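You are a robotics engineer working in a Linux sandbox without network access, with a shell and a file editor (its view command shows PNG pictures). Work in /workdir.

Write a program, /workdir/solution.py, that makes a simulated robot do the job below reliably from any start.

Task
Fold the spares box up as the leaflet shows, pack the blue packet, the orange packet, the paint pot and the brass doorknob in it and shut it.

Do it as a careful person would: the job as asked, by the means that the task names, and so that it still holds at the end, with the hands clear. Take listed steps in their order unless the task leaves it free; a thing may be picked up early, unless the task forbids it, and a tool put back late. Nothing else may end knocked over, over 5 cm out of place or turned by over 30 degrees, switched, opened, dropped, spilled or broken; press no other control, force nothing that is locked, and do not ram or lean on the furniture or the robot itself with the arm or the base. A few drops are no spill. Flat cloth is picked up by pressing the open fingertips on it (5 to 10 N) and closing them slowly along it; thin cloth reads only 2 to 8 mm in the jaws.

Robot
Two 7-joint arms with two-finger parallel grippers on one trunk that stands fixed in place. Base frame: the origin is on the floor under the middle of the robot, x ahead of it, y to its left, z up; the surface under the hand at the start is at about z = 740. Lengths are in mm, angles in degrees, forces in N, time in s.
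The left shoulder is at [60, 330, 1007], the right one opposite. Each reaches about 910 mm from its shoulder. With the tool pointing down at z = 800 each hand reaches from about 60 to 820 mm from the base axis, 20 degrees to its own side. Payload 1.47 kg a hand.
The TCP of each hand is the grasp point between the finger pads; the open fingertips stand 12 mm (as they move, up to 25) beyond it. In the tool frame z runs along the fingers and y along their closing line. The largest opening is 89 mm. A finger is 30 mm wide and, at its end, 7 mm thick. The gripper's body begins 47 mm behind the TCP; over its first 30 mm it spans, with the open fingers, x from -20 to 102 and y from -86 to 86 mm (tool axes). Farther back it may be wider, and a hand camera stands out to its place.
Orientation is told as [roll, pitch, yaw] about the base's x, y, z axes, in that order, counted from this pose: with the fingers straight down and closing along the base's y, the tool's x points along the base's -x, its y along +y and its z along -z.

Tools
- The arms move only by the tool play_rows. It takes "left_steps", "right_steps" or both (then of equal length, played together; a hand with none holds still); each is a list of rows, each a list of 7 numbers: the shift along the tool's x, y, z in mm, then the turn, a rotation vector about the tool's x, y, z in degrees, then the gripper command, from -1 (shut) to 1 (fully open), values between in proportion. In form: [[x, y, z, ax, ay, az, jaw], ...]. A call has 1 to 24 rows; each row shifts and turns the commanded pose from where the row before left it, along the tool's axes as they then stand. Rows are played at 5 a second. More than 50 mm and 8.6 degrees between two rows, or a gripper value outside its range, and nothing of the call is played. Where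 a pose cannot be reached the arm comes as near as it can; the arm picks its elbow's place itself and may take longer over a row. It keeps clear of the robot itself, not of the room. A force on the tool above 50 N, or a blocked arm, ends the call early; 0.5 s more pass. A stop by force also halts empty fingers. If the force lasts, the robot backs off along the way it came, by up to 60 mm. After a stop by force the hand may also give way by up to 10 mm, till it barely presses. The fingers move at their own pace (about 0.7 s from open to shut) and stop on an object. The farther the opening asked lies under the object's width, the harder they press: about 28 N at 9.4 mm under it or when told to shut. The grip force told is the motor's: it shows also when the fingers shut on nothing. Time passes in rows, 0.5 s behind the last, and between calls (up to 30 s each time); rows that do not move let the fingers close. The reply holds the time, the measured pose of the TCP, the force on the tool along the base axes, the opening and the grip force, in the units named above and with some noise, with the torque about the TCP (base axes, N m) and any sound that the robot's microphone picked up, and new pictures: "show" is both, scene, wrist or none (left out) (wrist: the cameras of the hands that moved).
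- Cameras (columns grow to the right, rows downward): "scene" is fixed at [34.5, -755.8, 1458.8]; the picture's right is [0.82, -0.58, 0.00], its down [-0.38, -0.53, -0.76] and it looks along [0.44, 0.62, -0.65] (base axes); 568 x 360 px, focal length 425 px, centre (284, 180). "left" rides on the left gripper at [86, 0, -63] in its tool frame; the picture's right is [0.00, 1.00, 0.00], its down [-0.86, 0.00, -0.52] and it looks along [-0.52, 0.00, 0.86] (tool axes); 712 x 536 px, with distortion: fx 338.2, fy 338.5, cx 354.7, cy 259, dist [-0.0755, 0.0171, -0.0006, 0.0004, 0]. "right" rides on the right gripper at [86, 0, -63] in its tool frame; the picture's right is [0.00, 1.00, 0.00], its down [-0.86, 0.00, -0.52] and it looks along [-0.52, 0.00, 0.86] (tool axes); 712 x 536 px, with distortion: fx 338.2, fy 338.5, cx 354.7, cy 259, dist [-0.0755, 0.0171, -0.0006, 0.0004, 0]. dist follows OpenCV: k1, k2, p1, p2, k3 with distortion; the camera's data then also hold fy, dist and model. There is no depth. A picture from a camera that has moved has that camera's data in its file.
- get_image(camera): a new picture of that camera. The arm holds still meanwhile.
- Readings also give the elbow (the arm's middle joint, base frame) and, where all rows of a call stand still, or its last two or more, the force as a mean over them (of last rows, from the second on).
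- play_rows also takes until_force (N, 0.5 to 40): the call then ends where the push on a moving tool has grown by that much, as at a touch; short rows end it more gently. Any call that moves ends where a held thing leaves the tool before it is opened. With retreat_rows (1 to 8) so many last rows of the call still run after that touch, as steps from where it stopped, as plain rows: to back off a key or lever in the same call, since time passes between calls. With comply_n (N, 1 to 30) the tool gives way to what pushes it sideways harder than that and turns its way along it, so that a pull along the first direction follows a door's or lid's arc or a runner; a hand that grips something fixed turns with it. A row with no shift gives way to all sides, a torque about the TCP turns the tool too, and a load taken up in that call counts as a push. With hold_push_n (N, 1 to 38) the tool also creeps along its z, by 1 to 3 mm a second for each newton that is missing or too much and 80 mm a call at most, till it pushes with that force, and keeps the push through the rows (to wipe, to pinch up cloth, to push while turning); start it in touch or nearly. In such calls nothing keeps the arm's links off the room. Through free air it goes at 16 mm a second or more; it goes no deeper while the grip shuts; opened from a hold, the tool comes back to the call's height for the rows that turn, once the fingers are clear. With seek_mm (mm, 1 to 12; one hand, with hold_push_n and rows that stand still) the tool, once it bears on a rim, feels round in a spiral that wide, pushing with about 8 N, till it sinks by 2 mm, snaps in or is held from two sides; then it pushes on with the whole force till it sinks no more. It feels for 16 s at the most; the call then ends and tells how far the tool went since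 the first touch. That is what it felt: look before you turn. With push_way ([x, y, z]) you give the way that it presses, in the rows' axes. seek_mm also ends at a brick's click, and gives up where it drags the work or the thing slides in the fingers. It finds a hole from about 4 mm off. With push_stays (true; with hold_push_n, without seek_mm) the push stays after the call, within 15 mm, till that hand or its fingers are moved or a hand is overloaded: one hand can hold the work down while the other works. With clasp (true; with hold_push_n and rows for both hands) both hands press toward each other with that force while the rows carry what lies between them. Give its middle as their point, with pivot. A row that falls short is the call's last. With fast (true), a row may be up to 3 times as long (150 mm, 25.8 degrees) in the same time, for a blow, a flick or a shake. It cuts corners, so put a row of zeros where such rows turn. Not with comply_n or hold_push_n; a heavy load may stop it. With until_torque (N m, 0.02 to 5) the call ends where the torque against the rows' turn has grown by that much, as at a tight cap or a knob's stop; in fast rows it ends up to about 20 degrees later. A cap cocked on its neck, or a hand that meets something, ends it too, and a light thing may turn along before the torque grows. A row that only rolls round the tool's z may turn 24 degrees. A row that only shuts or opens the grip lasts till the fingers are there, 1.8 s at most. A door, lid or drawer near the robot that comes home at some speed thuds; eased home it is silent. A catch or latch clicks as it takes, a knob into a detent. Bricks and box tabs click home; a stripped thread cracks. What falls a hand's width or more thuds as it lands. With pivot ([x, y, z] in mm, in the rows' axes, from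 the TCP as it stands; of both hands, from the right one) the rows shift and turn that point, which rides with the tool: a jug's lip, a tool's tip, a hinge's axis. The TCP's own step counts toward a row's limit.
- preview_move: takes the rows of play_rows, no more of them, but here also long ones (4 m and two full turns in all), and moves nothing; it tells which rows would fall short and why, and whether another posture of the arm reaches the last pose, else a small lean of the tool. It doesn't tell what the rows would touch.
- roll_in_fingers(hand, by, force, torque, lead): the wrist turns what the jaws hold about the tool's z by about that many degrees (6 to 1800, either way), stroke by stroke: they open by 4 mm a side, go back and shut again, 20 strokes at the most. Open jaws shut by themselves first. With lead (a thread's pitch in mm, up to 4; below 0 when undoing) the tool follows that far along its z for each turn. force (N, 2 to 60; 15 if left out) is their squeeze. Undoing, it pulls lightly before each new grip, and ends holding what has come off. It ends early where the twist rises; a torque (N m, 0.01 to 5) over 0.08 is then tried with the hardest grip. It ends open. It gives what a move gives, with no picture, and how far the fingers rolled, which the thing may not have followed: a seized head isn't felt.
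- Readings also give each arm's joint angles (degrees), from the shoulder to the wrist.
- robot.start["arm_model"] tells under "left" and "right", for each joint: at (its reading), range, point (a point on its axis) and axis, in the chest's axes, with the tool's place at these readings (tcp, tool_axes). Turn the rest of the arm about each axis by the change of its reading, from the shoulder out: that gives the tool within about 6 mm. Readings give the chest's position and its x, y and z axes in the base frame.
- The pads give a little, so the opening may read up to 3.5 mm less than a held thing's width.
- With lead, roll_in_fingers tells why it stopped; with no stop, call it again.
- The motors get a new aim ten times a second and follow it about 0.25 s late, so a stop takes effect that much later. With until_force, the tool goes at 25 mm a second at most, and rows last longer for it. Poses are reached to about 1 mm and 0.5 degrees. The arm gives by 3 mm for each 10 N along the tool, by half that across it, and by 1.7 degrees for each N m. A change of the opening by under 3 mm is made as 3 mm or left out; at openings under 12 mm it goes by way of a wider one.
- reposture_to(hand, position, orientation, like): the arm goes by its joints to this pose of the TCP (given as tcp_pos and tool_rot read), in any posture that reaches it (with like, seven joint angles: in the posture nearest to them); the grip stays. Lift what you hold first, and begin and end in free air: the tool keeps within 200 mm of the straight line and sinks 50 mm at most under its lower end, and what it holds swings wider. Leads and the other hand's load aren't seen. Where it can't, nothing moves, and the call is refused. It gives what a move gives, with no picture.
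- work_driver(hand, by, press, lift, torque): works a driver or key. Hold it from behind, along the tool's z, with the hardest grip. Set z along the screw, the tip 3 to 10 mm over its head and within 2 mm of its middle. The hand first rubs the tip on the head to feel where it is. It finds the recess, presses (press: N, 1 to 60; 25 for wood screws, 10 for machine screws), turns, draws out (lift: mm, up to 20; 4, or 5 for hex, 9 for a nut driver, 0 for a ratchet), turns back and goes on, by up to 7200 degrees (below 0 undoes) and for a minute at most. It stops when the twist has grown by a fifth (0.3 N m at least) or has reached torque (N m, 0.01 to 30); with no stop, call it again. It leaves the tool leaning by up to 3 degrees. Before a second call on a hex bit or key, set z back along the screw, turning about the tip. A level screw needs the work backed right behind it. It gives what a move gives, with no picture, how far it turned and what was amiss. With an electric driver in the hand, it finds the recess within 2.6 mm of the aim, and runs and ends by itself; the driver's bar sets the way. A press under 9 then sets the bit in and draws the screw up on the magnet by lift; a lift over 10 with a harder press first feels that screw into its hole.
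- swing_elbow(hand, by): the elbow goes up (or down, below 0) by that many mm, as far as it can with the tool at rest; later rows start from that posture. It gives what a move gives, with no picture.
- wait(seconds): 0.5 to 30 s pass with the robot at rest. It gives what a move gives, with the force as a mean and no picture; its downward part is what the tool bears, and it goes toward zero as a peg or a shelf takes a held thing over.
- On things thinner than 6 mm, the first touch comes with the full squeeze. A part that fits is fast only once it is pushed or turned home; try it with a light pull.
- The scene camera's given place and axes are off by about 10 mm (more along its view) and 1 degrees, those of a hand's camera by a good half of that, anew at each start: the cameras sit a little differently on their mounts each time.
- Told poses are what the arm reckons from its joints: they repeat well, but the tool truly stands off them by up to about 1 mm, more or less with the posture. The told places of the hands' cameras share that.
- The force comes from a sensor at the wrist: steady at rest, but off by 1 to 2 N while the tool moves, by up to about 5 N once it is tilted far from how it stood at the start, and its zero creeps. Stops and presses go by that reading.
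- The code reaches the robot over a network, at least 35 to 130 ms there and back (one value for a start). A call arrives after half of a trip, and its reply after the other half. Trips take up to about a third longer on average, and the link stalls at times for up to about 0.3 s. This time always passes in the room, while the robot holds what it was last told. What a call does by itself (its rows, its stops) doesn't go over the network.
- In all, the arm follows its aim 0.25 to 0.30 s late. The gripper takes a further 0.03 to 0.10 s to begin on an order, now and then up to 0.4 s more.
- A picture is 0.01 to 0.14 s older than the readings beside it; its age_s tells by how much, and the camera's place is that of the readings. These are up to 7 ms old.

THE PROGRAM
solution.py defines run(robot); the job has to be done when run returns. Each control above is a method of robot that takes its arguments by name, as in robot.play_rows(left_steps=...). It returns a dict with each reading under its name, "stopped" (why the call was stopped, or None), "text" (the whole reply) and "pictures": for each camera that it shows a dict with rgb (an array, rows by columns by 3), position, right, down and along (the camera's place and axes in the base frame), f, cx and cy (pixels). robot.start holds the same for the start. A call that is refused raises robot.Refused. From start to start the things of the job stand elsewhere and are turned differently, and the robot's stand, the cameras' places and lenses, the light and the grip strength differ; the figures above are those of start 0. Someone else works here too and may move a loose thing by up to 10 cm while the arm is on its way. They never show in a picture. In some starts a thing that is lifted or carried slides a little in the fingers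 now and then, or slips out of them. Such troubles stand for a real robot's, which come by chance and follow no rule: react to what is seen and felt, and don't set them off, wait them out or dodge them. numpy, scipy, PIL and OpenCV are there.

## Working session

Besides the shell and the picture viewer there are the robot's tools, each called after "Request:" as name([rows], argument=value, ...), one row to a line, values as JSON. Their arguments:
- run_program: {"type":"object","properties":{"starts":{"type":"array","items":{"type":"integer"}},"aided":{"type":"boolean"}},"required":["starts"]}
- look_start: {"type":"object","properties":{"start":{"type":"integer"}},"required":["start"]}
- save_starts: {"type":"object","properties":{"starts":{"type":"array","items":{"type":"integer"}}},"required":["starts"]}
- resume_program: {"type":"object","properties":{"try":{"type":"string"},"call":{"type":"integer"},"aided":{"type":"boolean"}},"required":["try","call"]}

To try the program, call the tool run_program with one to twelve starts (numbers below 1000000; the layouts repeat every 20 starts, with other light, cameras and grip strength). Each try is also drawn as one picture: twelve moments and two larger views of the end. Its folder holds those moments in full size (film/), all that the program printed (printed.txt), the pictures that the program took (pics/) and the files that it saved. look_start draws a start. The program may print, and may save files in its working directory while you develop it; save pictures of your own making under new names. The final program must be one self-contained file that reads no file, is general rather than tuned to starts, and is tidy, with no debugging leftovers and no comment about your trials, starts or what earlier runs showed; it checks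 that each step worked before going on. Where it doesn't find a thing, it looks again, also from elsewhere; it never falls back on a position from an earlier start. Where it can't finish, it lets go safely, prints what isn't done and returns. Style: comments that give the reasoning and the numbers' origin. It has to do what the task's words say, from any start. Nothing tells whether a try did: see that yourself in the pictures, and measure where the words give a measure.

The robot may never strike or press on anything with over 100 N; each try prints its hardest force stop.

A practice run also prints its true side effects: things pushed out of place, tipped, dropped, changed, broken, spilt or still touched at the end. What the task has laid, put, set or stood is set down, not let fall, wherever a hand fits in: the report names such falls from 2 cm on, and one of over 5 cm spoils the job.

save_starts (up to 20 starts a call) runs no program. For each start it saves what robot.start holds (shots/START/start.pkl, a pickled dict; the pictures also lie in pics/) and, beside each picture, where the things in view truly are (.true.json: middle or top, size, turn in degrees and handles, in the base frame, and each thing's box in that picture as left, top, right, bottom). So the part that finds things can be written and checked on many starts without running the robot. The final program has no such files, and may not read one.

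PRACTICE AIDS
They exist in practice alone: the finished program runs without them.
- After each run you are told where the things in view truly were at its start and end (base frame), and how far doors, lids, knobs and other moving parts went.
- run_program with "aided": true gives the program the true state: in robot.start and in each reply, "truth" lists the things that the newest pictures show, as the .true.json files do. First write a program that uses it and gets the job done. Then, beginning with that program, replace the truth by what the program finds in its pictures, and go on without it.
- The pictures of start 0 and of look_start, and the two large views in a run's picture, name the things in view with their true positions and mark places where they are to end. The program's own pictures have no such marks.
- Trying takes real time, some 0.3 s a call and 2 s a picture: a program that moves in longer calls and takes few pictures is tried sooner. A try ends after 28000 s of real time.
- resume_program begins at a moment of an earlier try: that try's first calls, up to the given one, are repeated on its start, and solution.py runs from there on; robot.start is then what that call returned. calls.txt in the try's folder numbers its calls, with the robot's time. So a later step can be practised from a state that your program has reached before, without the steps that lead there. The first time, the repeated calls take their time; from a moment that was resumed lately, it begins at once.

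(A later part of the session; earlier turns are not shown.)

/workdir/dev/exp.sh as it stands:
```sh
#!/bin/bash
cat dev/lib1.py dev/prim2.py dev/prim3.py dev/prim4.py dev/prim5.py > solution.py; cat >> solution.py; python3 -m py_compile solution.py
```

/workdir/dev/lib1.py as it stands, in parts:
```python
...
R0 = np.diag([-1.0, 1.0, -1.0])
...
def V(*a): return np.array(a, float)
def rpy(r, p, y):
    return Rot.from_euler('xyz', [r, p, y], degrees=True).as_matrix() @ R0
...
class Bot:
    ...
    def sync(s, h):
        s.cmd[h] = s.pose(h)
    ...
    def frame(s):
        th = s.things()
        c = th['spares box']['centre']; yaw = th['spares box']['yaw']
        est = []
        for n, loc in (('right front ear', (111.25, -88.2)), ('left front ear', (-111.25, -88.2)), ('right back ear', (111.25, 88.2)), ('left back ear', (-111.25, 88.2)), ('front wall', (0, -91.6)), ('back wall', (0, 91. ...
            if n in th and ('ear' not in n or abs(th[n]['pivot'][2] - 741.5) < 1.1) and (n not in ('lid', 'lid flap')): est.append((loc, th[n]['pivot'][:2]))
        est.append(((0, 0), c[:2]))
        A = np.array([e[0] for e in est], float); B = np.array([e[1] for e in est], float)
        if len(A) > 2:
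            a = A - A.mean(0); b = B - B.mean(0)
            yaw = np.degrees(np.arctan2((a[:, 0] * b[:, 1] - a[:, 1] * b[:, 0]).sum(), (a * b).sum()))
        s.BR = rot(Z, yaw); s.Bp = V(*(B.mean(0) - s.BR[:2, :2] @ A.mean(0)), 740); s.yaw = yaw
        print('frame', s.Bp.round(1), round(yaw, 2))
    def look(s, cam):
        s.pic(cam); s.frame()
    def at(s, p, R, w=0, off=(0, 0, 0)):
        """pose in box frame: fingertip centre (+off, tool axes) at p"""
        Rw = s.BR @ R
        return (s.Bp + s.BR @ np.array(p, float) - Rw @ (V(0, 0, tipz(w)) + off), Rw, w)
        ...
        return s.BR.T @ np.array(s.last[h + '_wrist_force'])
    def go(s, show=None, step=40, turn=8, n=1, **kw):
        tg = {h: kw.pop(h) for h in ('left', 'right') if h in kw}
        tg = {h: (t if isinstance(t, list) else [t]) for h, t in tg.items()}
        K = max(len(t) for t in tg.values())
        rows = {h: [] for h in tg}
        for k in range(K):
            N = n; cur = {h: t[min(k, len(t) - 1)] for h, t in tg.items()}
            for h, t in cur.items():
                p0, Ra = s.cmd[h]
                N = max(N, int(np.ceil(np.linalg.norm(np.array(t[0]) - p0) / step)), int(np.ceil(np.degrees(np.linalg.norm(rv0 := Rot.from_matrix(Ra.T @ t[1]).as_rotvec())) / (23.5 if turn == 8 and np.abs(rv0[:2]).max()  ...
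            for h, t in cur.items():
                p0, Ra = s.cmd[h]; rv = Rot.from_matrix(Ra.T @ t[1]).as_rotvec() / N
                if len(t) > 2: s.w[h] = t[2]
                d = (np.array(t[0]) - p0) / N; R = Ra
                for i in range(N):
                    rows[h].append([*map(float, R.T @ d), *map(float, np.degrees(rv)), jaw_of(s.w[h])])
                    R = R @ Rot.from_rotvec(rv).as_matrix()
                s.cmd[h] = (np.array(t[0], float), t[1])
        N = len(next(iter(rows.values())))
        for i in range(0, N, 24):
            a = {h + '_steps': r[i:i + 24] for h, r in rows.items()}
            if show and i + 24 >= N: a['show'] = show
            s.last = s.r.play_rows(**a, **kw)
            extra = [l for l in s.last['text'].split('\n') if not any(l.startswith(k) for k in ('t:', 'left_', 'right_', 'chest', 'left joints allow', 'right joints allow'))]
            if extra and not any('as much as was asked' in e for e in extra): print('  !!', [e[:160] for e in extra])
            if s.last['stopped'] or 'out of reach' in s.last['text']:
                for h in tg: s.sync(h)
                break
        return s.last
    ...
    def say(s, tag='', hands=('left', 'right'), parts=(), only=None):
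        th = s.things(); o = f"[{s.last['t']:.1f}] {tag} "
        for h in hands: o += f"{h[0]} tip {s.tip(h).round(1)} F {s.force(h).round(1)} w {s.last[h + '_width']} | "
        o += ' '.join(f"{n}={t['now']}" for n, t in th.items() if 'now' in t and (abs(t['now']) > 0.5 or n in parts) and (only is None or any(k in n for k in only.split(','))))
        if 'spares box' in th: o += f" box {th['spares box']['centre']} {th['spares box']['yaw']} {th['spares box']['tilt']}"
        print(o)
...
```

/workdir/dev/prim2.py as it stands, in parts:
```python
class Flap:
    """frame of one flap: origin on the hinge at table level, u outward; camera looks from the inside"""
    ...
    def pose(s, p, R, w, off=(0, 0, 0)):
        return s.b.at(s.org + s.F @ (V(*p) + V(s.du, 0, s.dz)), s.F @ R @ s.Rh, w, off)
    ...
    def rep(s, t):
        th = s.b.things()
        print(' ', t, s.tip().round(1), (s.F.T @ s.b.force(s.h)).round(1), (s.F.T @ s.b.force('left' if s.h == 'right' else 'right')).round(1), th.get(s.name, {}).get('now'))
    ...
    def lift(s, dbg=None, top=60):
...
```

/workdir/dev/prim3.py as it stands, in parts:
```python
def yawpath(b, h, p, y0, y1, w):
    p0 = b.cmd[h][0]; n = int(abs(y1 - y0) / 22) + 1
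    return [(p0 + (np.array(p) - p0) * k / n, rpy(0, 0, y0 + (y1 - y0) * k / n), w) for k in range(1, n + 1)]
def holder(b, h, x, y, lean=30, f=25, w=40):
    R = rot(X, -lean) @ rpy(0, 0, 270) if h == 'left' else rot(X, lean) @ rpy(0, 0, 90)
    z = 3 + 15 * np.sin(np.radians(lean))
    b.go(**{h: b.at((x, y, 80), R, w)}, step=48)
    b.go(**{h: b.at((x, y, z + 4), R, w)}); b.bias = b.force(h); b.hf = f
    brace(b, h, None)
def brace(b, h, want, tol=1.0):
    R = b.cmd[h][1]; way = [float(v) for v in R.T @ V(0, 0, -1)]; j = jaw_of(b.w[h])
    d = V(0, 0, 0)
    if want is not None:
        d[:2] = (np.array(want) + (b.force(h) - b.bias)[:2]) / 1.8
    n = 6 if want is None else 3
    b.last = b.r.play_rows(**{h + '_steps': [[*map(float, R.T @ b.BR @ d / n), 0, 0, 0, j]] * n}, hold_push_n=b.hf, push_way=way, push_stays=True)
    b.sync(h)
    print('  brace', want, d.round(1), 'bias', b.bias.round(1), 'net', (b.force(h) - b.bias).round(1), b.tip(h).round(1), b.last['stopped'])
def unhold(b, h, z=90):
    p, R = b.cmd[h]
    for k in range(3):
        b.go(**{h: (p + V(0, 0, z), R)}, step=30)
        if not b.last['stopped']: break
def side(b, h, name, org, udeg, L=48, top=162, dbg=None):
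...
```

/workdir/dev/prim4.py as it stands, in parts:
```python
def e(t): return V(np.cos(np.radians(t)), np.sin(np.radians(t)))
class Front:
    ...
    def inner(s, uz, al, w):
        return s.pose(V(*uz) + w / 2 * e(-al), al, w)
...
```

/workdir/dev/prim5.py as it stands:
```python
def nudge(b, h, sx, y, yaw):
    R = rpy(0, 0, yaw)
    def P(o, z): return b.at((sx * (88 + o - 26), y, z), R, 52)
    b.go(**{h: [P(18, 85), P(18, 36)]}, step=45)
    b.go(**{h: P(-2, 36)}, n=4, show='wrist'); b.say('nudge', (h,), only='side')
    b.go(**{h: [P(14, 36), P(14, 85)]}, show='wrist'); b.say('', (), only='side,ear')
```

```bash
cd /workdir; cat >> dev/prim5.py <<'EOF'
def sure(b, **kw):
    for k in range(3):
        b.go(**kw)
        if 'held thing' not in (b.last['stopped'] or ''): break
        kw = {k: (v[-1:] if isinstance(v, list) else v) for k, v in kw.items()}
def ear(b, h, sx, sy, name, top=157, hold=2):
    R = rpy(0, 0, 270 if sy > 0 else 90)
    def P(o, s, z, w): return b.at((sx * (86.5 + o + w / 2), sy * (88.2 + s + 15), z), R, w)
    def C(psi, r, w):
        a = np.radians(psi)
        return P(-r * np.sin(a) + 1.5 * np.cos(a) + np.interp(psi, [70, 100], [9, 0]), r * np.cos(a) + 1.5 * np.sin(a), 17, w)
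    b.go(**{h: P(66, 22, 75, 52)}, step=48)
    b.go(**{h: [P(66, 22, 17, 52), P(30, 26, 17, 52)] + [C(a, 36, 52) for a in range(0, 121, 20)]}, step=24)
    a = np.radians(top); w = 42 * np.sin(a) - 1.5 * np.cos(a) + 1.5
    b.go(**{h: [C(top, 42, w)] * 2}, n=3)
    b.go(**{h: C(top, 42, w)}, n=int(hold * 5) + 1)
    sure(b, **{h: [C(120, 36, 52)] * 2})
    b.go(**{h: [C(90, 36, 52), P(-36, 24, 17, 52), P(-36, 24, 85, 52)]}, show='wrist')
    b.say(name, (), only=name + ',side')
def tray1(b):
    b.go(left=(V(480, 250, 950), rpy(0, 0, 0), 50), right=yawpath(b, 'right', (380, b.Bp[1] - 220, 950), 0, 90, 40), turn=8)
    holder(b, 'right', 0, -40); brace(b, 'right', (4, 0))
    side(b, 'left', 'right side', (86.5, 20), 0); b.frame()
    b.go(left=yawpath(b, 'left', b.at((0, 140, 90), R0)[0], 0, 90, 50), turn=8)
    b.go(left=yawpath(b, 'left', b.at((-140, 60, 90), R0)[0], 90, 180, 50), turn=8)
    brace(b, 'right', (-4, 0)); b.look('left')
    side(b, 'left', 'left side', (-86.5, 20), 180); b.frame()
    b.go(left=yawpath(b, 'left', b.at((-140, 130, 90), R0)[0], 180, 270, 50), turn=8)
    ear(b, 'left', -1, 1, 'left back ear')
    ear(b, 'left', 1, 1, 'right back ear')
    unhold(b, 'right')
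    b.go(right=b.at((0, -150, 90), rpy(0, 0, 90), 52))
    holder(b, 'left', 0, 55); b.look('left')
    ear(b, 'right', -1, -1, 'left front ear')
    ear(b, 'right', 1, -1, 'right front ear')
def front(b):
    b.go(right=b.at((0, -215, 90), rpy(0, 0, 90), 30))
    b.go(right=[b.at((0, -215, 90), rpy(0, 0, a), 30) for a in (180, 270)]); b.look('right')
    f = Flap(b, 'right', 'front wall', (0, -91.6), -90, 100.4); f.W = 30; f.N = 5
    f.go(f.side(107, 70, 0, 3), step=48)
    f.lift(None, 84); f.du = 0
    g = Front(b); b.look('right'); g.rep('84')
    for phi in (10, 25, 45, 65, 85):
        P = V(0, 49.6) + 43 * e(90 + phi) + 1.5 * e(phi)
        f.go(f.side(P[0], P[1], 0), n=3, show='wrist'); g.rep(phi)
    for u, z in ((-58, 46), (-58, 35)):
        f.go(f.side(u, z, 0), n=3, show='wrist'); g.rep((u, z))
    f.go(f.side(-58, 35, 0), n=10, show='wrist'); g.rep('hold')
    f.go([f.side(-55, 55, 0), f.side(-30, 95, 0), f.side(10, 120, 0)], step=20, show='wrist'); g.rep('free')
EOF
sed -i "s/^    print('  brace'/    0 and print('  brace'/" dev/prim3.py
sed -i "s/^        print('frame'/        0 and print('frame'/" dev/lib1.py
dev/exp.sh <<'EOF'
def run(robot):
    b = Bot(robot); b.last['truth'] = robot.start['truth']; b.frame()
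    tray1(b); front(b)
EOF
```

```text
(no output)
```

Request:
run_program(starts=[4], aided=true)

```text
start 4: the program ran to its end; ended at 173 s after 93 calls; force stops 0; side effects: spares box is still touched; picture: runs/022_start4/film.png
truly, at the start (base frame, mm): spares box middle [361.0, 74.0, 741.0], turned 3.0 degrees; blue packet middle [402.0, -390.0, 751.0], turned 38.0 degrees; spares box inside top [361.0, 76.0, 743.0], turned 3.0 degrees; orange packet middle [581.0, -309.0, 752.0], turned 142.0 degrees; paint pot middle [476.0, -292.0, 758.0], turned -107.0 degrees; brass doorknob middle [450.0, -218.0, 755.0], turned 112.0 degrees; spares box right front ear middle [477.0, -38.0, 741.0], turned to -0.0 degrees (shut 90.0, open 0.0); spares box right side middle [472.0, 79.0, 741.0], turned to 0.0 degrees (shut 90.0, open 0.0); spares box front wall middle [366.0, -42.0, 741.0], turned to -0.0 degrees (shut 90.0, open 0.0); spares box wall top middle [368.0, -69.0, 741.0], turned to -0.0 degrees (shut 90.0, open 0.0); spares box inner wall middle [369.0, -96.0, 741.0], turned to 0.0 degrees (shut 90.0, open 0.0); spares box right back ear middle [466.0, 194.0, 741.0], turned to 0.0 degrees (shut 90.0, open 0.0); spares box left front ear middle [256.0, -48.0, 741.0], turned to -0.0 degrees (shut 90.0, open 0.0); spares box back wall middle [356.0, 190.0, 741.0], turned to -0.0 degrees (shut 90.0, open 0.0); spares box left side middle [251.0, 69.0, 741.0], turned to 0.0 degrees (shut 90.0, open 0.0); spares box left back ear middle [246.0, 184.0, 741.0], turned to 0.0 degrees (shut 90.0, open 0.0)
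truly, at the end (base frame, mm): spares box middle [367.0, 75.0, 741.0], turned 1.0 degrees; blue packet middle [402.0, -390.0, 751.0], turned 38.0 degrees; spares box inside top [367.0, 77.0, 743.0], turned 1.0 degrees; orange packet middle [581.0, -309.0, 752.0], turned 142.0 degrees; paint pot middle [476.0, -292.0, 758.0], turned -107.0 degrees; brass doorknob middle [450.0, -218.0, 755.0], turned 112.0 degrees; spares box back wall middle [366.0, 191.0, 741.0], turned to 0.0 degrees (shut 90.0, open 0.0); spares box right back ear middle [426.0, 164.0, 766.0], turned to 89.3 degrees (shut 90.0, open 0.0); spares box inner wall middle [369.0, -35.0, 808.0], turned to 6.4 degrees (shut 90.0, open 0.0); spares box wall top middle [369.0, -45.0, 783.0], turned to 54.1 degrees (shut 90.0, open 0.0); spares box left back ear middle [272.0, 188.0, 765.0], turned to -15.3 degrees (shut 90.0, open 0.0); spares box left side middle [281.0, 74.0, 766.0], turned to 90.0 degrees (shut 90.0, open 0.0); spares box right side middle [455.0, 76.0, 766.0], turned to 88.1 degrees (shut 90.0, open 0.0); spares box front wall middle [369.0, -32.0, 761.0], turned to 51.8 degrees (shut 90.0, open 0.0); spares box right front ear middle [427.0, -13.0, 766.0], turned to 89.3 degrees (shut 90.0, open 0.0); spares box left front ear middle [311.0, -14.0, 766.0], turned to 89.5 degrees (shut 90.0, open 0.0)
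truly, parts that move: spares box right front ear turns from 90 (shut) to 0 (open) degrees: -0 at the start, -54.2 to 156.7 on the way, 89.3 at the end; spares box right side turns from 90 (shut) to 0 (open) degrees: 0 at the start, 0 to 153.6 on the way, 88.1 at the end; spares box front wall turns from 90 (shut) to 0 (open) degrees: -0 at the start, -0 to 90.6 on the way, 51.8 at the end; spares box wall top turns from 90 (shut) to 0 (open) degrees: -0 at the start, -0 to 98.1 on the way, 54.1 at the end; spares box inner wall turns from 90 (shut) to 0 (open) degrees: 0 at the start, 0 to 18 on the way, 6.4 at the end; spares box right back ear turns from 90 (shut) to 0 (open) degrees: 0 at the start, -54.1 to 157.1 on the way, 89.3 at the end; spares box left front ear turns from 90 (shut) to 0 (open) degrees: -0 at the start, -73.5 to 157.9 on the way, 89.5 at the end; spares box back wall turns from 90 (shut) to 0 (open) degrees: -0 at the start, -0 to -0 on the way, 0 at the end
ear=-24.0 box [361.0, 74.0, 741.0] 3.0 0
  du 0.1 dz -1.6
  pre 3.5 [48.7 -0.2 -1.8] [ 7.4 -0.8  3.3] [ 1.1  0.6 25.2] -0.0
  level [46.8 -1.2 -2.7] [ 5.3 -0.7 -1.2] [ 1.1  0.3 25.4] 4.5
  top [-36.2   1.1  15.5] [ 6.5 -1.4 10.9] [ 0.4  0.2 24.8] 159.3
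[72.2]  left back ear=-73.5 left front ear=-73.5 right front ear=-24.0 right back ear=-24.0 box [363.0, 75.0, 741.0] 2.0 0
  !! ['stopped in row 3 (left hand): the held thing left the tool; the commanded pose is now the measured one']
  rest [25.9 -0.3 73.1] [-0.3 -0.2 -0.4] [ 0.6 -0.  24.9] 91.2
[75.4]  left back ear=-39.2 right front ear=-24.0 left front ear=-39.2 right back ear=-24.0 box [363.0, 75.0, 741.0] 2.0 0
  !! ["left hand out of reach, approached as far as the arm can: row 1 (row 1: the arm would meet the robot's body; short by 16.0 mm and 0.0 degrees)"]
[88.4] left back ear left back ear=-15.2 left side=91.6 right side=87.5 box [364.0, 76.0, 741.0] 1.0 0
[101.6] right back ear right back ear=89.4 left side=91.3 right side=86.4 box [364.0, 76.0, 741.0] 1.0 0
  !! ['stopped in row 3 (right hand): the held thing left the tool; the commanded pose is now the measured one']
[123.1] left front ear left front ear=90.0 left side=87.6 right side=86.9 box [366.0, 75.0, 741.0] 1.0 0
[137.7] right front ear right front ear=89.3 left side=87.6 right side=88.0 box [366.0, 75.0, 741.0] 1.0 0
  du 1.2 dz 0.0
  pre 3.5 [102.1   0.8   0. ] [5.2 0.  0.6] [-0.9 -3.3 25.3] 0.0
  level [ 1.008e+02  0.000e+00 -1.000e-01] [6.6 0.3 0.8] [-1.5 -3.1 25.1] 1.7
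[159] 84 tip 24.8 89.2 F 1.5 -0.2 w 29.6 78.4 7.3 6.4 90.0 89.3 87.6 88.0 [367.0, 75.0, 741.0]
[160] 10 tip 9.6 91.9 F 1.7 -0.8 w 29.6 89.3 6.5 5.7 90.0 89.5 87.6 88.0 [367.0, 75.0, 741.0]
[161] 25 tip -0.1 89.1 F 3.4 1.0 w 29.6 90.6 13.0 10.7 90.1 90.1 87.6 88.0 [367.0, 75.0, 741.0]
[162] 45 tip -13.7 81.0 F 2.7 1.2 w 29.6 90.6 32.3 12.9 90.1 90.1 87.6 88.0 [367.0, 75.0, 741.0]
[164] 65 tip -22.9 69.7 F 3.0 1.6 w 30.0 90.6 52.2 12.8 90.1 90.1 87.6 88.0 [367.0, 75.0, 741.0]
[165] 85 tip -27.5 55.6 F 2.2 2.6 w 30.0 90.5 71.9 12.8 90.0 90.0 88.4 88.4 [367.0, 75.0, 741.0]
[166] (-58, 46) tip -43.2 47.6 F 1.8 3.8 w 30.0 90.5 88.7 9.5 90.0 90.0 89.1 89.1 [367.0, 75.0, 741.0]
[168] (-58, 35) tip -45.1 38.3 F 0.2 6.1 w 30.0 90.5 97.8 17.9 90.0 90.0 90.0 90.0 [367.0, 75.0, 741.0]
[170] hold tip -45.0 38.1 F 0.1 6.4 w 30.0 90.5 98.1 18.0 90.0 90.0 90.0 90.0 [367.0, 75.0, 741.0]
[172] free tip 24.8 118.8 F -0.1 -0.7 w 29.6 51.8 54.1 6.4 89.5 89.3 90.0 88.1 [367.0, 75.0, 741.0]
```

```bash
cd /workdir; cat >> dev/prim5.py <<'EOF'
def roll(b):
    f = Front(b)
    b.go(right=b.at((0, -150, 125), rpy(0, 0, 270), 44)); b.go(right=b.at((0, -150, 125), rpy(0, 0, 180), 44))
    f.go([f.inner((50, 110), 0, 44), f.inner((45, 80), 0, 44), f.inner((0, 78), 0, 44), f.inner((-20, 70), 0, 44), f.inner((-31, 54), 0, 44)], step=15, show='wrist'); f.rep('over')
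    f.go(f.inner((-34, 39), 0, 40), n=3, show='wrist'); f.rep('down')
    for phi in (125, 140, 155, 168, 180):
        I = V(-6.8, 49.6) + 29 * e(90 + phi) + 1.5 * e(phi)
        f.go(f.inner(I, 0, 2 - I[0]), n=3, show='wrist'); f.rep(phi)
    f.go(f.pose((-3.4, 20), 0, 0), n=4, show='wrist'); f.rep('squeeze')
    f.go(f.pose((-3.4, 10), 0, 0), n=5, show='wrist', until_force=25); f.rep('down')
    f.go(f.pose((-3.4, 14), 0, 40), n=3); f.go(f.pose((-3.4, 90), 0, 40), show='wrist'); f.rep('free')
EOF
dev/exp.sh <<'EOF'
def run(robot):
    b = Bot(robot); b.last['truth'] = robot.start['truth']; b.frame(); b.hf = 25
    b.w['left'] = 40; b.w['right'] = 30
    roll(b)
EOF
tail -2 runs/022_start4/calls.txt
```

```text
92 170.3 s play_rows
93 172.5 s play_rows
```

Request:
resume_program(try="022_start4", call=93, aided=true)

```text
start 4: the program ran to its end; ended at 195 s after 13 calls; force stops 0; side effects: spares box is still touched; picture: runs/023_start4/film.png
truly, at the start (base frame, mm): spares box middle [361.0, 74.0, 741.0], turned 3.0 degrees; blue packet middle [402.0, -390.0, 751.0], turned 38.0 degrees; spares box inside top [361.0, 76.0, 743.0], turned 3.0 degrees; orange packet middle [581.0, -309.0, 752.0], turned 142.0 degrees; paint pot middle [476.0, -292.0, 758.0], turned -107.0 degrees; brass doorknob middle [450.0, -218.0, 755.0], turned 112.0 degrees; spares box right front ear middle [477.0, -38.0, 741.0], turned to -0.0 degrees (shut 90.0, open 0.0); spares box right side middle [472.0, 79.0, 741.0], turned to 0.0 degrees (shut 90.0, open 0.0); spares box front wall middle [366.0, -42.0, 741.0], turned to -0.0 degrees (shut 90.0, open 0.0); spares box wall top middle [368.0, -69.0, 741.0], turned to -0.0 degrees (shut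 90.0, open 0.0); spares box inner wall middle [369.0, -96.0, 741.0], turned to 0.0 degrees (shut 90.0, open 0.0); spares box right back ear middle [466.0, 194.0, 741.0], turned to 0.0 degrees (shut 90.0, open 0.0); spares box left front ear middle [256.0, -48.0, 741.0], turned to -0.0 degrees (shut 90.0, open 0.0); spares box back wall middle [356.0, 190.0, 741.0], turned to -0.0 degrees (shut 90.0, open 0.0); spares box left side middle [251.0, 69.0, 741.0], turned to 0.0 degrees (shut 90.0, open 0.0); spares box left back ear middle [246.0, 184.0, 741.0], turned to 0.0 degrees (shut 90.0, open 0.0)
truly, at the end (base frame, mm): spares box middle [368.0, 75.0, 741.0], turned 1.0 degrees; blue packet middle [402.0, -390.0, 751.0], turned 38.0 degrees; spares box inside top [368.0, 77.0, 743.0], turned 1.0 degrees; orange packet middle [581.0, -309.0, 752.0], turned 142.0 degrees; paint pot middle [476.0, -292.0, 758.0], turned -107.0 degrees; brass doorknob middle [450.0, -218.0, 755.0], turned 112.0 degrees; spares box inner wall middle [369.0, -25.0, 800.0], turned to 34.1 degrees (shut 90.0, open 0.0); spares box back wall middle [366.0, 191.0, 741.0], turned to 0.0 degrees (shut 90.0, open 0.0); spares box right back ear middle [427.0, 164.0, 766.0], turned to 89.3 degrees (shut 90.0, open 0.0); spares box wall top middle [369.0, -45.0, 783.0], turned to 57.1 degrees (shut 90.0, open 0.0); spares box front wall middle [369.0, -32.0, 761.0], turned to 52.2 degrees (shut 90.0, open 0.0); spares box left back ear middle [273.0, 188.0, 765.0], turned to -15.3 degrees (shut 90.0, open 0.0); spares box right front ear middle [427.0, -13.0, 766.0], turned to 89.0 degrees (shut 90.0, open 0.0); spares box left front ear middle [312.0, -14.0, 766.0], turned to 89.4 degrees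 (shut 90.0, open 0.0); spares box left side middle [281.0, 74.0, 766.0], turned to 90.0 degrees (shut 90.0, open 0.0); spares box right side middle [455.0, 76.0, 766.0], turned to 88.1 degrees (shut 90.0, open 0.0)
truly, parts that move: spares box right front ear turns from 90 (shut) to 0 (open) degrees: -0 at the start, -54.2 to 156.7 on the way, 89 at the end; spares box right side turns from 90 (shut) to 0 (open) degrees: 0 at the start, 0 to 153.6 on the way, 88.1 at the end; spares box front wall turns from 90 (shut) to 0 (open) degrees: -0 at the start, -0 to 90.6 on the way, 52.2 at the end; spares box wall top turns from 90 (shut) to 0 (open) degrees: -0 at the start, -0 to 98.1 on the way, 57.1 at the end; spares box inner wall turns from 90 (shut) to 0 (open) degrees: 0 at the start, 0 to 63.4 on the way, 34.1 at the end; spares box right back ear turns from 90 (shut) to 0 (open) degrees: 0 at the start, -54.1 to 157.1 on the way, 89.3 at the end; spares box left front ear turns from 90 (shut) to 0 (open) degrees: -0 at the start, -73.5 to 157.9 on the way, 89.4 at the end; spares box back wall turns from 90 (shut) to 0 (open) degrees: -0 at the start, -0 to -0 on the way, 0 at the end
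[179] over tip -9.6 54.7 F 0.4 0.9 w 43.6 83.1 83.0 9.7 89.5 89.3 90.0 88.1 [367.0, 75.0, 741.0]
[180] down tip -14.2 41.3 F 1.5 4.9 w 40.4 85.1 92.7 17.6 89.5 89.4 90.0 89.9 [367.0, 75.0, 741.0]
[182] 125 tip -14.5 35.9 F 1.4 3.6 w 32.4 90.4 97.9 19.7 89.9 90.1 90.0 90.0 [368.0, 75.0, 741.0]
  !! ['stopped in row 3 (right hand): the held thing left the tool; the commanded pose is now the measured one']
[184] 140 tip -13.0 30.9 F -0.2 1.4 w 29.6 90.4 96.6 33.6 89.8 89.8 90.0 90.0 [368.0, 75.0, 741.0]
  !! ['stopped in row 3 (right hand): the held thing left the tool; the commanded pose is now the measured one']
[186] 155 tip -9.7 27.0 F -0.7 0.0 w 23.1 90.4 97.6 48.7 89.9 89.9 90.0 90.0 [368.0, 75.0, 741.0]
[188] 168 tip -7.4 26.2 F 1.3 11.9 w 18.9 90.3 97.3 59.2 89.8 89.8 90.0 90.0 [368.0, 75.0, 741.0]
[189] 180 tip -6.5 26.0 F 0.3 13.3 w 17.9 89.0 96.8 61.7 89.6 89.6 90.0 90.0 [368.0, 75.0, 741.0]
[190] squeeze tip -6.5 26.0 F 1.8 16.4 w 17.9 88.8 96.9 61.9 89.5 89.5 90.0 90.0 [368.0, 75.0, 741.0]
[192] down tip -6.3 25.9 F 3.2 2.0 w 17.6 88.7 95.9 63.4 89.5 89.5 90.0 89.9 [368.0, 75.0, 741.0]
[194] free tip -4.0 89.2 F 0.1 -0.4 w 39.6 52.2 57.1 34.1 89.4 89.0 90.0 88.1 [368.0, 75.0, 741.0]
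```

```bash
cd /workdir; python3 - <<'EOF'
s=open('dev/lib1.py').read()
s=s.replace("""        K = max(len(t) for t in tg.values())
        rows = {h: [] for h in tg}
""","""        K = max(len(t) for t in tg.values())
        rows = {h: [] for h in tg}; owner = []
""")
s=s.replace("""            for h, t in cur.items():
                p0, Ra = s.cmd[h]; rv =""","""            owner += [k] * N
            for h, t in cur.items():
                p0, Ra = s.cmd[h]; rv =""")
s=s.replace("""            if extra and not any(""","""            if 'held thing' in (s.last['stopped'] or '') and again:
                import re
                row = i + int(re.search(r'row (\\d+)', s.last['text']).group(1)) - 1
                for h in tg: s.sync(h)
                return s.go(show=show, step=step, turn=turn, n=n, again=again - 1, **{h: t[min(owner[row], len(t) - 1):] for h, t in tg.items()}, **kw)
            if extra and not any(""")
s=s.replace("def go(s, show=None, step=40, turn=8, n=1, **kw):","def go(s, show=None, step=40, turn=8, n=1, again=5, **kw):")
open('dev/lib1.py','w').write(s)
EOF
cat >> dev/prim5.py <<'EOF'
def roll(b):
    f = Front(b)
    b.go(right=b.at((0, -150, 125), rpy(0, 0, 270), 44)); b.go(right=b.at((0, -150, 125), rpy(0, 0, 180), 44))
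    f.go([f.inner((50, 110), 0, 44), f.inner((45, 80), 0, 44), f.inner((0, 78), 0, 44), f.inner((-20, 70), 0, 44), f.inner((-33, 54), 0, 44)], step=15)
    f.go(f.inner((-36, 39), 0, 42), n=3, show='wrist'); f.rep('down')
    for u, z in ((-35, 28), (-31, 21), (-26, 17), (-21, 18), (-16, 20), (-11, 21), (-7, 21)):
        f.go(f.inner((u, z), 0, 2 - u), n=2, show='wrist'); f.rep((u, z))
    f.go(f.pose((-3.4, 21), 0, 0), n=4, show='wrist'); f.rep('squeeze')
    f.go(f.pose((-3.4, 12), 0, 0), n=5, show='wrist', until_force=25); f.rep('down')
    f.go(f.pose((-3.4, 14), 0, 40), n=3); f.go(f.pose((-3.4, 90), 0, 40), show='wrist'); f.rep('free')
EOF
dev/exp.sh <<'EOF'
def run(robot):
    b = Bot(robot); b.last['truth'] = robot.start['truth']; b.frame(); b.hf = 25
    b.w['left'] = 40; b.w['right'] = 30
    roll(b)
EOF
```

```text
(no output)
```

Request:
resume_program(try="022_start4", call=93, aided=true)

```text
start 4: the program ran to its end; ended at 199 s after 17 calls; force stops 0; side effects: spares box is still touched; picture: runs/024_start4/film.png
truly, at the start (base frame, mm): spares box middle [361.0, 74.0, 741.0], turned 3.0 degrees; blue packet middle [402.0, -390.0, 751.0], turned 38.0 degrees; spares box inside top [361.0, 76.0, 743.0], turned 3.0 degrees; orange packet middle [581.0, -309.0, 752.0], turned 142.0 degrees; paint pot middle [476.0, -292.0, 758.0], turned -107.0 degrees; brass doorknob middle [450.0, -218.0, 755.0], turned 112.0 degrees; spares box right front ear middle [477.0, -38.0, 741.0], turned to -0.0 degrees (shut 90.0, open 0.0); spares box right side middle [472.0, 79.0, 741.0], turned to 0.0 degrees (shut 90.0, open 0.0); spares box front wall middle [366.0, -42.0, 741.0], turned to -0.0 degrees (shut 90.0, open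 0.0); spares box wall top middle [368.0, -69.0, 741.0], turned to -0.0 degrees (shut 90.0, open 0.0); spares box inner wall middle [369.0, -96.0, 741.0], turned to 0.0 degrees (shut 90.0, open 0.0); spares box right back ear middle [466.0, 194.0, 741.0], turned to 0.0 degrees (shut 90.0, open 0.0); spares box left front ear middle [256.0, -48.0, 741.0], turned to -0.0 degrees (shut 90.0, open 0.0); spares box back wall middle [356.0, 190.0, 741.0], turned to -0.0 degrees (shut 90.0, open 0.0); spares box left side middle [251.0, 69.0, 741.0], turned to 0.0 degrees (shut 90.0, open 0.0); spares box left back ear middle [246.0, 184.0, 741.0], turned to 0.0 degrees (shut 90.0, open 0.0)
truly, at the end (base frame, mm): spares box middle [368.0, 74.0, 741.0], turned 1.0 degrees; blue packet middle [402.0, -390.0, 751.0], turned 38.0 degrees; spares box inside top [368.0, 76.0, 743.0], turned 1.0 degrees; spares box back wall middle [367.0, 190.0, 741.0], turned to 0.0 degrees (shut 90.0, open 0.0); spares box inner wall middle [369.0, -24.0, 797.0], turned to 41.8 degrees (shut 90.0, open 0.0); spares box right back ear middle [427.0, 163.0, 766.0], turned to 89.3 degrees (shut 90.0, open 0.0); spares box wall top middle [369.0, -46.0, 783.0], turned to 57.2 degrees (shut 90.0, open 0.0); spares box front wall middle [369.0, -32.0, 761.0], turned to 52.0 degrees (shut 90.0, open 0.0); spares box left back ear middle [273.0, 187.0, 765.0], turned to -15.3 degrees (shut 90.0, open 0.0); spares box right front ear middle [427.0, -14.0, 766.0], turned to 88.8 degrees (shut 90.0, open 0.0); spares box left front ear middle [312.0, -15.0, 765.0], turned to 89.5 degrees (shut 90.0, open 0.0); spares box left side middle [282.0, 73.0, 766.0], turned to 90.1 degrees (shut 90.0, open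 0.0); spares box right side middle [455.0, 75.0, 766.0], turned to 88.1 degrees (shut 90.0, open 0.0); spares box lid middle [366.0, 300.0, 742.0], turned to -0.0 degrees (shut 90.0, open 0.0); spares box left lid wing middle [265.0, 302.0, 742.0], turned to 0.0 degrees (shut 90.0, open 0.0); spares box right lid wing middle [466.0, 305.0, 742.0], turned to 0.0 degrees (shut 90.0, open 0.0)
truly, parts that move: spares box right front ear turns from 90 (shut) to 0 (open) degrees: -0 at the start, -0 to 90.7 on the way, 88.8 at the end; spares box right side turns from 90 (shut) to 0 (open) degrees: 0 at the start, 0 to 90.1 on the way, 88.1 at the end; spares box front wall turns from 90 (shut) to 0 (open) degrees: -0 at the start, -0 to 90.2 on the way, 52 at the end; spares box wall top turns from 90 (shut) to 0 (open) degrees: -0 at the start, -0 to 97.9 on the way, 57.2 at the end; spares box inner wall turns from 90 (shut) to 0 (open) degrees: 0 at the start, 0 to 75.9 on the way, 41.8 at the end; spares box right back ear turns from 90 (shut) to 0 (open) degrees: 0 at the start, 0 to 89.3 on the way, 89.3 at the end; spares box left front ear turns from 90 (shut) to 0 (open) degrees: -0 at the start, -0 to 90.2 on the way, 89.5 at the end; spares box back wall turns from 90 (shut) to 0 (open) degrees: -0 at the start, -0 to 0.7 on the way, 0 at the end
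[180] down tip -14.9 41.2 F 1.2 4.0 w 41.2 85.4 93.3 16.1 89.5 89.3 90.0 89.9 [367.0, 75.0, 741.0]
[183] (-35, 28) tip -16.2 29.5 F 2.3 5.4 w 36.8 89.6 97.8 26.6 90.2 90.7 90.1 90.1 [368.0, 75.0, 741.0]
[185] (-31, 21) tip -14.3 22.6 F 1.5 5.4 w 32.8 90.1 97.9 39.2 89.7 90.0 90.1 90.1 [368.0, 75.0, 741.0]
[187] (-26, 17) tip -12.4 18.1 F 0.7 3.1 w 28.9 90.2 97.0 49.6 89.7 89.7 90.1 90.1 [368.0, 75.0, 741.0]
[189] (-21, 18) tip -9.4 18.3 F 2.5 3.9 w 23.1 89.1 97.0 58.3 89.6 89.6 90.1 90.1 [368.0, 75.0, 741.0]
[190] (-16, 20) tip -8.0 18.2 F -2.0 -4.0 w 21.2 88.7 96.6 62.3 89.5 89.5 90.1 90.1 [368.0, 75.0, 742.0]
[191] (-11, 21) tip -7.6 20.1 F -5.9 -4.5 w 20.0 88.7 92.8 67.8 89.5 89.5 90.1 90.1 [368.0, 75.0, 743.0]
[192] (-7, 21) tip -6.7 20.0 F -8.7 -4.7 w 19.2 88.6 89.4 72.7 89.5 89.5 90.1 90.1 [368.0, 74.0, 742.0]
[194] squeeze tip -6.2 19.8 F -5.7 -4.0 w 18.9 88.6 88.0 74.9 89.5 89.5 90.1 90.1 [368.0, 74.0, 742.0]
[195] down tip -6.0 18.5 F 3.4 18.0 w 18.9 88.7 87.3 75.9 89.5 89.5 90.1 89.2 [368.0, 74.0, 741.0]
[198] free tip -3.6 89.7 F -0.0 -0.2 w 40.4 52.0 57.2 41.8 89.5 88.8 90.1 88.1 [368.0, 74.0, 741.0]
```

```bash
cd /workdir; cat >> dev/prim5.py <<'EOF'
def roll(b):
    f = Front(b)
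    b.go(right=b.at((0, -150, 125), rpy(0, 0, 270), 44)); b.go(right=b.at((0, -150, 125), rpy(0, 0, 180), 44))
    f.go([f.inner((50, 110), 0, 44), f.inner((45, 80), 0, 44), f.inner((0, 78), 0, 44), f.inner((-20, 70), 0, 44), f.inner((-33, 54), 0, 44)], step=15)
    f.go([f.inner((u, z), 0, 3 - u) for u, z in ((-38, 39), (-38, 28), (-35, 19), (-30, 13), (-27, 10))], n=2, show='wrist'); f.rep('down')
    for u, z in ((-23, 14), (-19, 18), (-15, 21), (-11, 24), (-7, 26)):
        f.go(f.inner((u, z), 0, 2 - u), n=3, show='wrist'); f.rep((u, z))
    f.go(f.pose((-3.4, 27), 0, 0), n=4, show='wrist'); f.rep('squeeze')
    f.go(f.pose((-3.4, 14), 0, 0), n=5, show='wrist', until_force=30); f.rep('down')
    f.go(f.pose((-3.4, 22), 0, 40), n=3); f.go(f.pose((-3.4, 90), 0, 40), show='wrist'); f.rep('free')
EOF
dev/exp.sh <<'EOF'
def run(robot):
    b = Bot(robot); b.last['truth'] = robot.start['truth']; b.frame(); b.hf = 25
    b.w['left'] = 40; b.w['right'] = 30
    unhold(b, 'left', 40); holder(b, 'left', 0, 0, f=35)
    roll(b)
EOF
```

```text
(no output)
```

Request:
resume_program(try="022_start4", call=93, aided=true)

```text
start 4: the program ran to its end; ended at 203 s after 19 calls; force stops 0; side effects: spares box is still touched; picture: runs/025_start4/film.png
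truly, at the start (base frame, mm): spares box middle [361.0, 74.0, 741.0], turned 3.0 degrees; blue packet middle [402.0, -390.0, 751.0], turned 38.0 degrees; spares box inside top [361.0, 76.0, 743.0], turned 3.0 degrees; orange packet middle [581.0, -309.0, 752.0], turned 142.0 degrees; paint pot middle [476.0, -292.0, 758.0], turned -107.0 degrees; brass doorknob middle [450.0, -218.0, 755.0], turned 112.0 degrees; spares box right front ear middle [477.0, -38.0, 741.0], turned to -0.0 degrees (shut 90.0, open 0.0); spares box right side middle [472.0, 79.0, 741.0], turned to 0.0 degrees (shut 90.0, open 0.0); spares box front wall middle [366.0, -42.0, 741.0], turned to -0.0 degrees (shut 90.0, open 0.0); spares box wall top middle [368.0, -69.0, 741.0], turned to -0.0 degrees (shut 90.0, open 0.0); spares box inner wall middle [369.0, -96.0, 741.0], turned to 0.0 degrees (shut 90.0, open 0.0); spares box right back ear middle [466.0, 194.0, 741.0], turned to 0.0 degrees (shut 90.0, open 0.0); spares box left front ear middle [256.0, -48.0, 741.0], turned to -0.0 degrees (shut 90.0, open 0.0); spares box back wall middle [356.0, 190.0, 741.0], turned to -0.0 degrees (shut 90.0, open 0.0); spares box left side middle [251.0, 69.0, 741.0], turned to 0.0 degrees (shut 90.0, open 0.0); spares box left back ear middle [246.0, 184.0, 741.0], turned to 0.0 degrees (shut 90.0, open 0.0)
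truly, at the end (base frame, mm): spares box middle [369.0, 74.0, 741.0], turned 1.0 degrees; blue packet middle [402.0, -390.0, 751.0], turned 38.0 degrees; spares box inside top [369.0, 76.0, 743.0], turned 1.0 degrees; spares box wall top middle [370.0, -14.0, 790.0], turned to 79.9 degrees (shut 90.0, open 0.0); spares box right side middle [456.0, 75.0, 766.0], turned to 88.8 degrees (shut 90.0, open 0.0); spares box left side middle [282.0, 73.0, 766.0], turned to 90.0 degrees (shut 90.0, open 0.0); spares box inner wall middle [370.0, -11.0, 767.0], turned to 99.1 degrees (shut 90.0, open 0.0); spares box front wall middle [370.0, -18.0, 766.0], turned to 89.5 degrees (shut 90.0, open 0.0); spares box right back ear middle [428.0, 163.0, 766.0], turned to 89.3 degrees (shut 90.0, open 0.0); spares box left front ear middle [312.0, -15.0, 766.0], turned to 89.6 degrees (shut 90.0, open 0.0); spares box right front ear middle [427.0, -14.0, 766.0], turned to 89.6 degrees (shut 90.0, open 0.0); spares box back wall middle [367.0, 190.0, 741.0], turned to 0.0 degrees (shut 90.0, open 0.0); spares box left back ear middle [274.0, 187.0, 765.0], turned to -15.3 degrees (shut 90.0, open 0.0); spares box lid middle [366.0, 300.0, 742.0], turned to -0.0 degrees (shut 90.0, open 0.0); spares box right lid wing middle [467.0, 305.0, 742.0], turned to 0.0 degrees (shut 90.0, open 0.0); spares box left lid wing middle [266.0, 303.0, 742.0], turned to 0.0 degrees (shut 90.0, open 0.0)
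truly, parts that move: spares box right front ear turns from 90 (shut) to 0 (open) degrees: -0 at the start, -0 to 92 on the way, 89.6 at the end; spares box right side turns from 90 (shut) to 0 (open) degrees: 0 at the start, 0 to 90.5 on the way, 88.8 at the end; spares box front wall turns from 90 (shut) to 0 (open) degrees: -0 at the start, -0 to 90.5 on the way, 89.5 at the end; spares box wall top turns from 90 (shut) to 0 (open) degrees: -0 at the start, -0 to 98 on the way, 79.9 at the end; spares box inner wall turns from 90 (shut) to 0 (open) degrees: 0 at the start, 0 to 102.8 on the way, 99.1 at the end; spares box right back ear turns from 90 (shut) to 0 (open) degrees: 0 at the start, 0 to 89.3 on the way, 89.3 at the end; spares box left front ear turns from 90 (shut) to 0 (open) degrees: -0 at the start, -0 to 90 on the way, 89.6 at the end; spares box back wall turns from 90 (shut) to 0 (open) degrees: -0 at the start, -0 to -0 on the way, 0 at the end
[187] down tip -13.2 12.8 F 0.9 4.5 w 30.8 90.5 98.0 49.8 90.0 92.0 90.0 90.5 [368.0, 75.0, 741.0]
[188] (-23, 14) tip -10.3 13.3 F 2.0 -1.8 w 24.4 90.3 97.2 58.9 89.8 91.1 90.0 90.5 [368.0, 75.0, 741.0]
[192] (-19, 18) tip -8.0 17.7 F 2.7 -0.4 w 21.2 89.2 96.6 61.8 89.6 89.6 90.0 90.5 [368.0, 75.0, 741.0]
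[193] (-15, 21) tip -7.7 18.0 F -2.3 -9.8 w 20.8 88.7 96.1 63.1 89.5 89.5 90.0 90.0 [368.0, 75.0, 741.0]
[195] (-11, 24) tip -4.5 21.4 F -1.5 -9.2 w 15.6 88.7 78.8 88.9 89.5 89.5 90.0 88.7 [368.0, 74.0, 741.0]
[197] (-7, 26) tip -2.1 25.8 F 1.3 -3.6 w 10.0 89.6 76.1 102.8 89.6 89.6 90.0 88.6 [368.0, 74.0, 741.0]
[198] squeeze tip -1.9 25.9 F 3.1 -0.9 w 9.6 90.0 77.6 102.8 89.6 89.6 90.0 88.7 [369.0, 74.0, 741.0]
[200] down tip -2.1 24.7 F 3.3 -0.3 w 9.6 90.1 79.7 100.7 89.7 89.7 90.0 88.8 [369.0, 74.0, 741.0]
[202] free tip -4.1 90.6 F 0.6 -0.6 w 39.6 89.5 79.9 99.1 89.6 89.6 90.0 88.8 [369.0, 74.0, 741.0]
```

```bash
cd /workdir; dev/exp.sh <<'EOF'
def run(robot):
    b = Bot(robot); b.last['truth'] = robot.start['truth']; b.frame(); b.hf = 25
    b.w['left'] = 40; b.w['right'] = 40
    f = Front(b)
    f.go(f.pose((-3.4, 62), 0, 0), n=5)
    f.go(f.pose((-3.4, 42), 0, 0), n=8, show='wrist', until_force=30); f.rep('press'); print(b.last['text'][:300])
    f.go(f.pose((-3.4, 90), 0, 0), show='wrist'); f.rep('free')
EOF
tail -1 runs/025_start4/calls.txt; cat dev/lay.py | head -30; python3 dev/lay.py | cut -c1-220; python3 dev/ortho.py
```

```text
112 202.5 s play_rows
import json, glob, numpy as np
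def truth(s):
    th = {}
    for f in sorted(glob.glob(f'shots/{s}/pics/000_*.true.json')):
        for t in json.load(open(f))['things']: th[t['name']] = t
    return th
if __name__ == '__main__':
    for s in range(20):
        th = truth(s); b = th['spares box']
        a = np.radians(b['yaw']); R = np.array([[np.cos(a), np.sin(a)], [-np.sin(a), np.cos(a)]])
        o = f"{s:2d} box {b['centre'][0]:4.0f} {b['centre'][1]:5.0f} {b['yaw']:4.0f} sz {b['size'][0]:.0f},{b['size'][1]:.0f} "
        l = th.get('spares box leaflet'); o += f"leaf {l['centre'][0]:.0f} {l['centre'][1]:4.0f} {l['yaw']:4.0f} " if l else 'leaf ?             '
        for n in ('blue packet', 'orange packet', 'paint pot', 'brass doorknob'):
            t = th.get(n)
            o += f"| {n[:3]} {t['centre'][0]:4.0f} {t['centre'][1]:5.0f} " if t else f'| {n[:3]}    ?     ? '
        print(o, [k for k in th if not k.startswith('spares') and k not in ('blue packet', 'orange packet', 'paint pot', 'brass doorknob')])
 0 box  424   -71   11 sz 173,183 leaf 735  200  -88 | blu  622  -232 | ora  368  -450 | pai  613  -321 | bra  423  -282  []
 1 box  384   -38   16 sz 173,183 leaf ?             | blu  607  -370 | ora  577  -211 | pai  505  -300 | bra  416  -390  []
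 2 box  411   221   12 sz 173,183 leaf ?             | blu  433  -122 | ora  338  -240 | pai  261   -43 | bra  339   -99  []
 3 box  484  -136   27 sz 173,183 leaf ?             | blu  485  -519 | ora  407  -416 | pai  573  -592 | bra  521  -420  []
 4 box  361    74    3 sz 173,183 leaf ?             | blu  402  -390 | ora  581  -309 | pai  476  -292 | bra  450  -218  []
 5 box  340   207   -1 sz 173,183 leaf 632  421  -80 | blu  424   -98 | ora  509  -212 | pai  317   -47 | bra  257   -86  []
 6 box  412   110    4 sz 173,183 leaf ?             | blu  434  -324 | ora  430  -229 | pai  245   -61 | bra  261  -203  []
 7 box  349   213   10 sz 173,183 leaf ?             | blu  403  -170 | ora  346   -52 | pai  476  -149 | bra  582   -33  []
 8 box  374   136    8 sz 173,183 leaf ?             | blu  351  -160 | ora  310  -248 | pai  246   -54 | bra  338   -87  []
 9 box  382    44   16 sz 173,183 leaf 698  191  -92 | blu  366  -435 | ora  473  -287 | pai  401  -204 | bra  350  -277  []
10 box  329   220    2 sz 173,183 leaf ?             | blu  401   -95 | ora  458  -276 | pai  296  -163 | bra  275  -232  []
11 box  411    55   19 sz 173,183 leaf ?             | blu  486  -296 | ora  467  -187 | pai  432  -425 | bra  285  -185  []
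12 box  400   136   23 sz 173,183 leaf ?             | blu  466  -208 | ora  262  -276 | pai  533  -169 | bra  366  -118  []
13 box  386    21  -28 sz 173,183 leaf ?             | blu  297  -275 | ora  396  -316 | pai  446  -419 | bra  564  -181  []
14 box  389   170   -8 sz 173,183 leaf ?             | blu  266  -100 | ora  421  -226 | pai  277  -198 | bra  397   -78  []
15 box  398   208   14 sz 173,183 leaf ?             | blu  317  -295 | ora  472  -150 | pai  297  -193 | bra  411   -43  []
16 box  448   -17   21 sz 173,183 leaf ?             | blu  481  -375 | ora  652  -366 | pai  406  -273 | bra  499  -309  []
17 box  375    12   15 sz 173,183 leaf ?             | blu  580  -334 | ora  617  -209 | pai  370  -455 | bra  425  -243  []
18 box  349   135    0 sz 173,183 leaf ?             | blu  279  -123 | ora  334  -225 | pai  584    -5 | bra  359  -305  []
19 box  401   130   -3 sz 173,183 leaf ?             | blu  417  -248 | ora  430  -153 | pai  319  -167 | bra  321   -76  []
```

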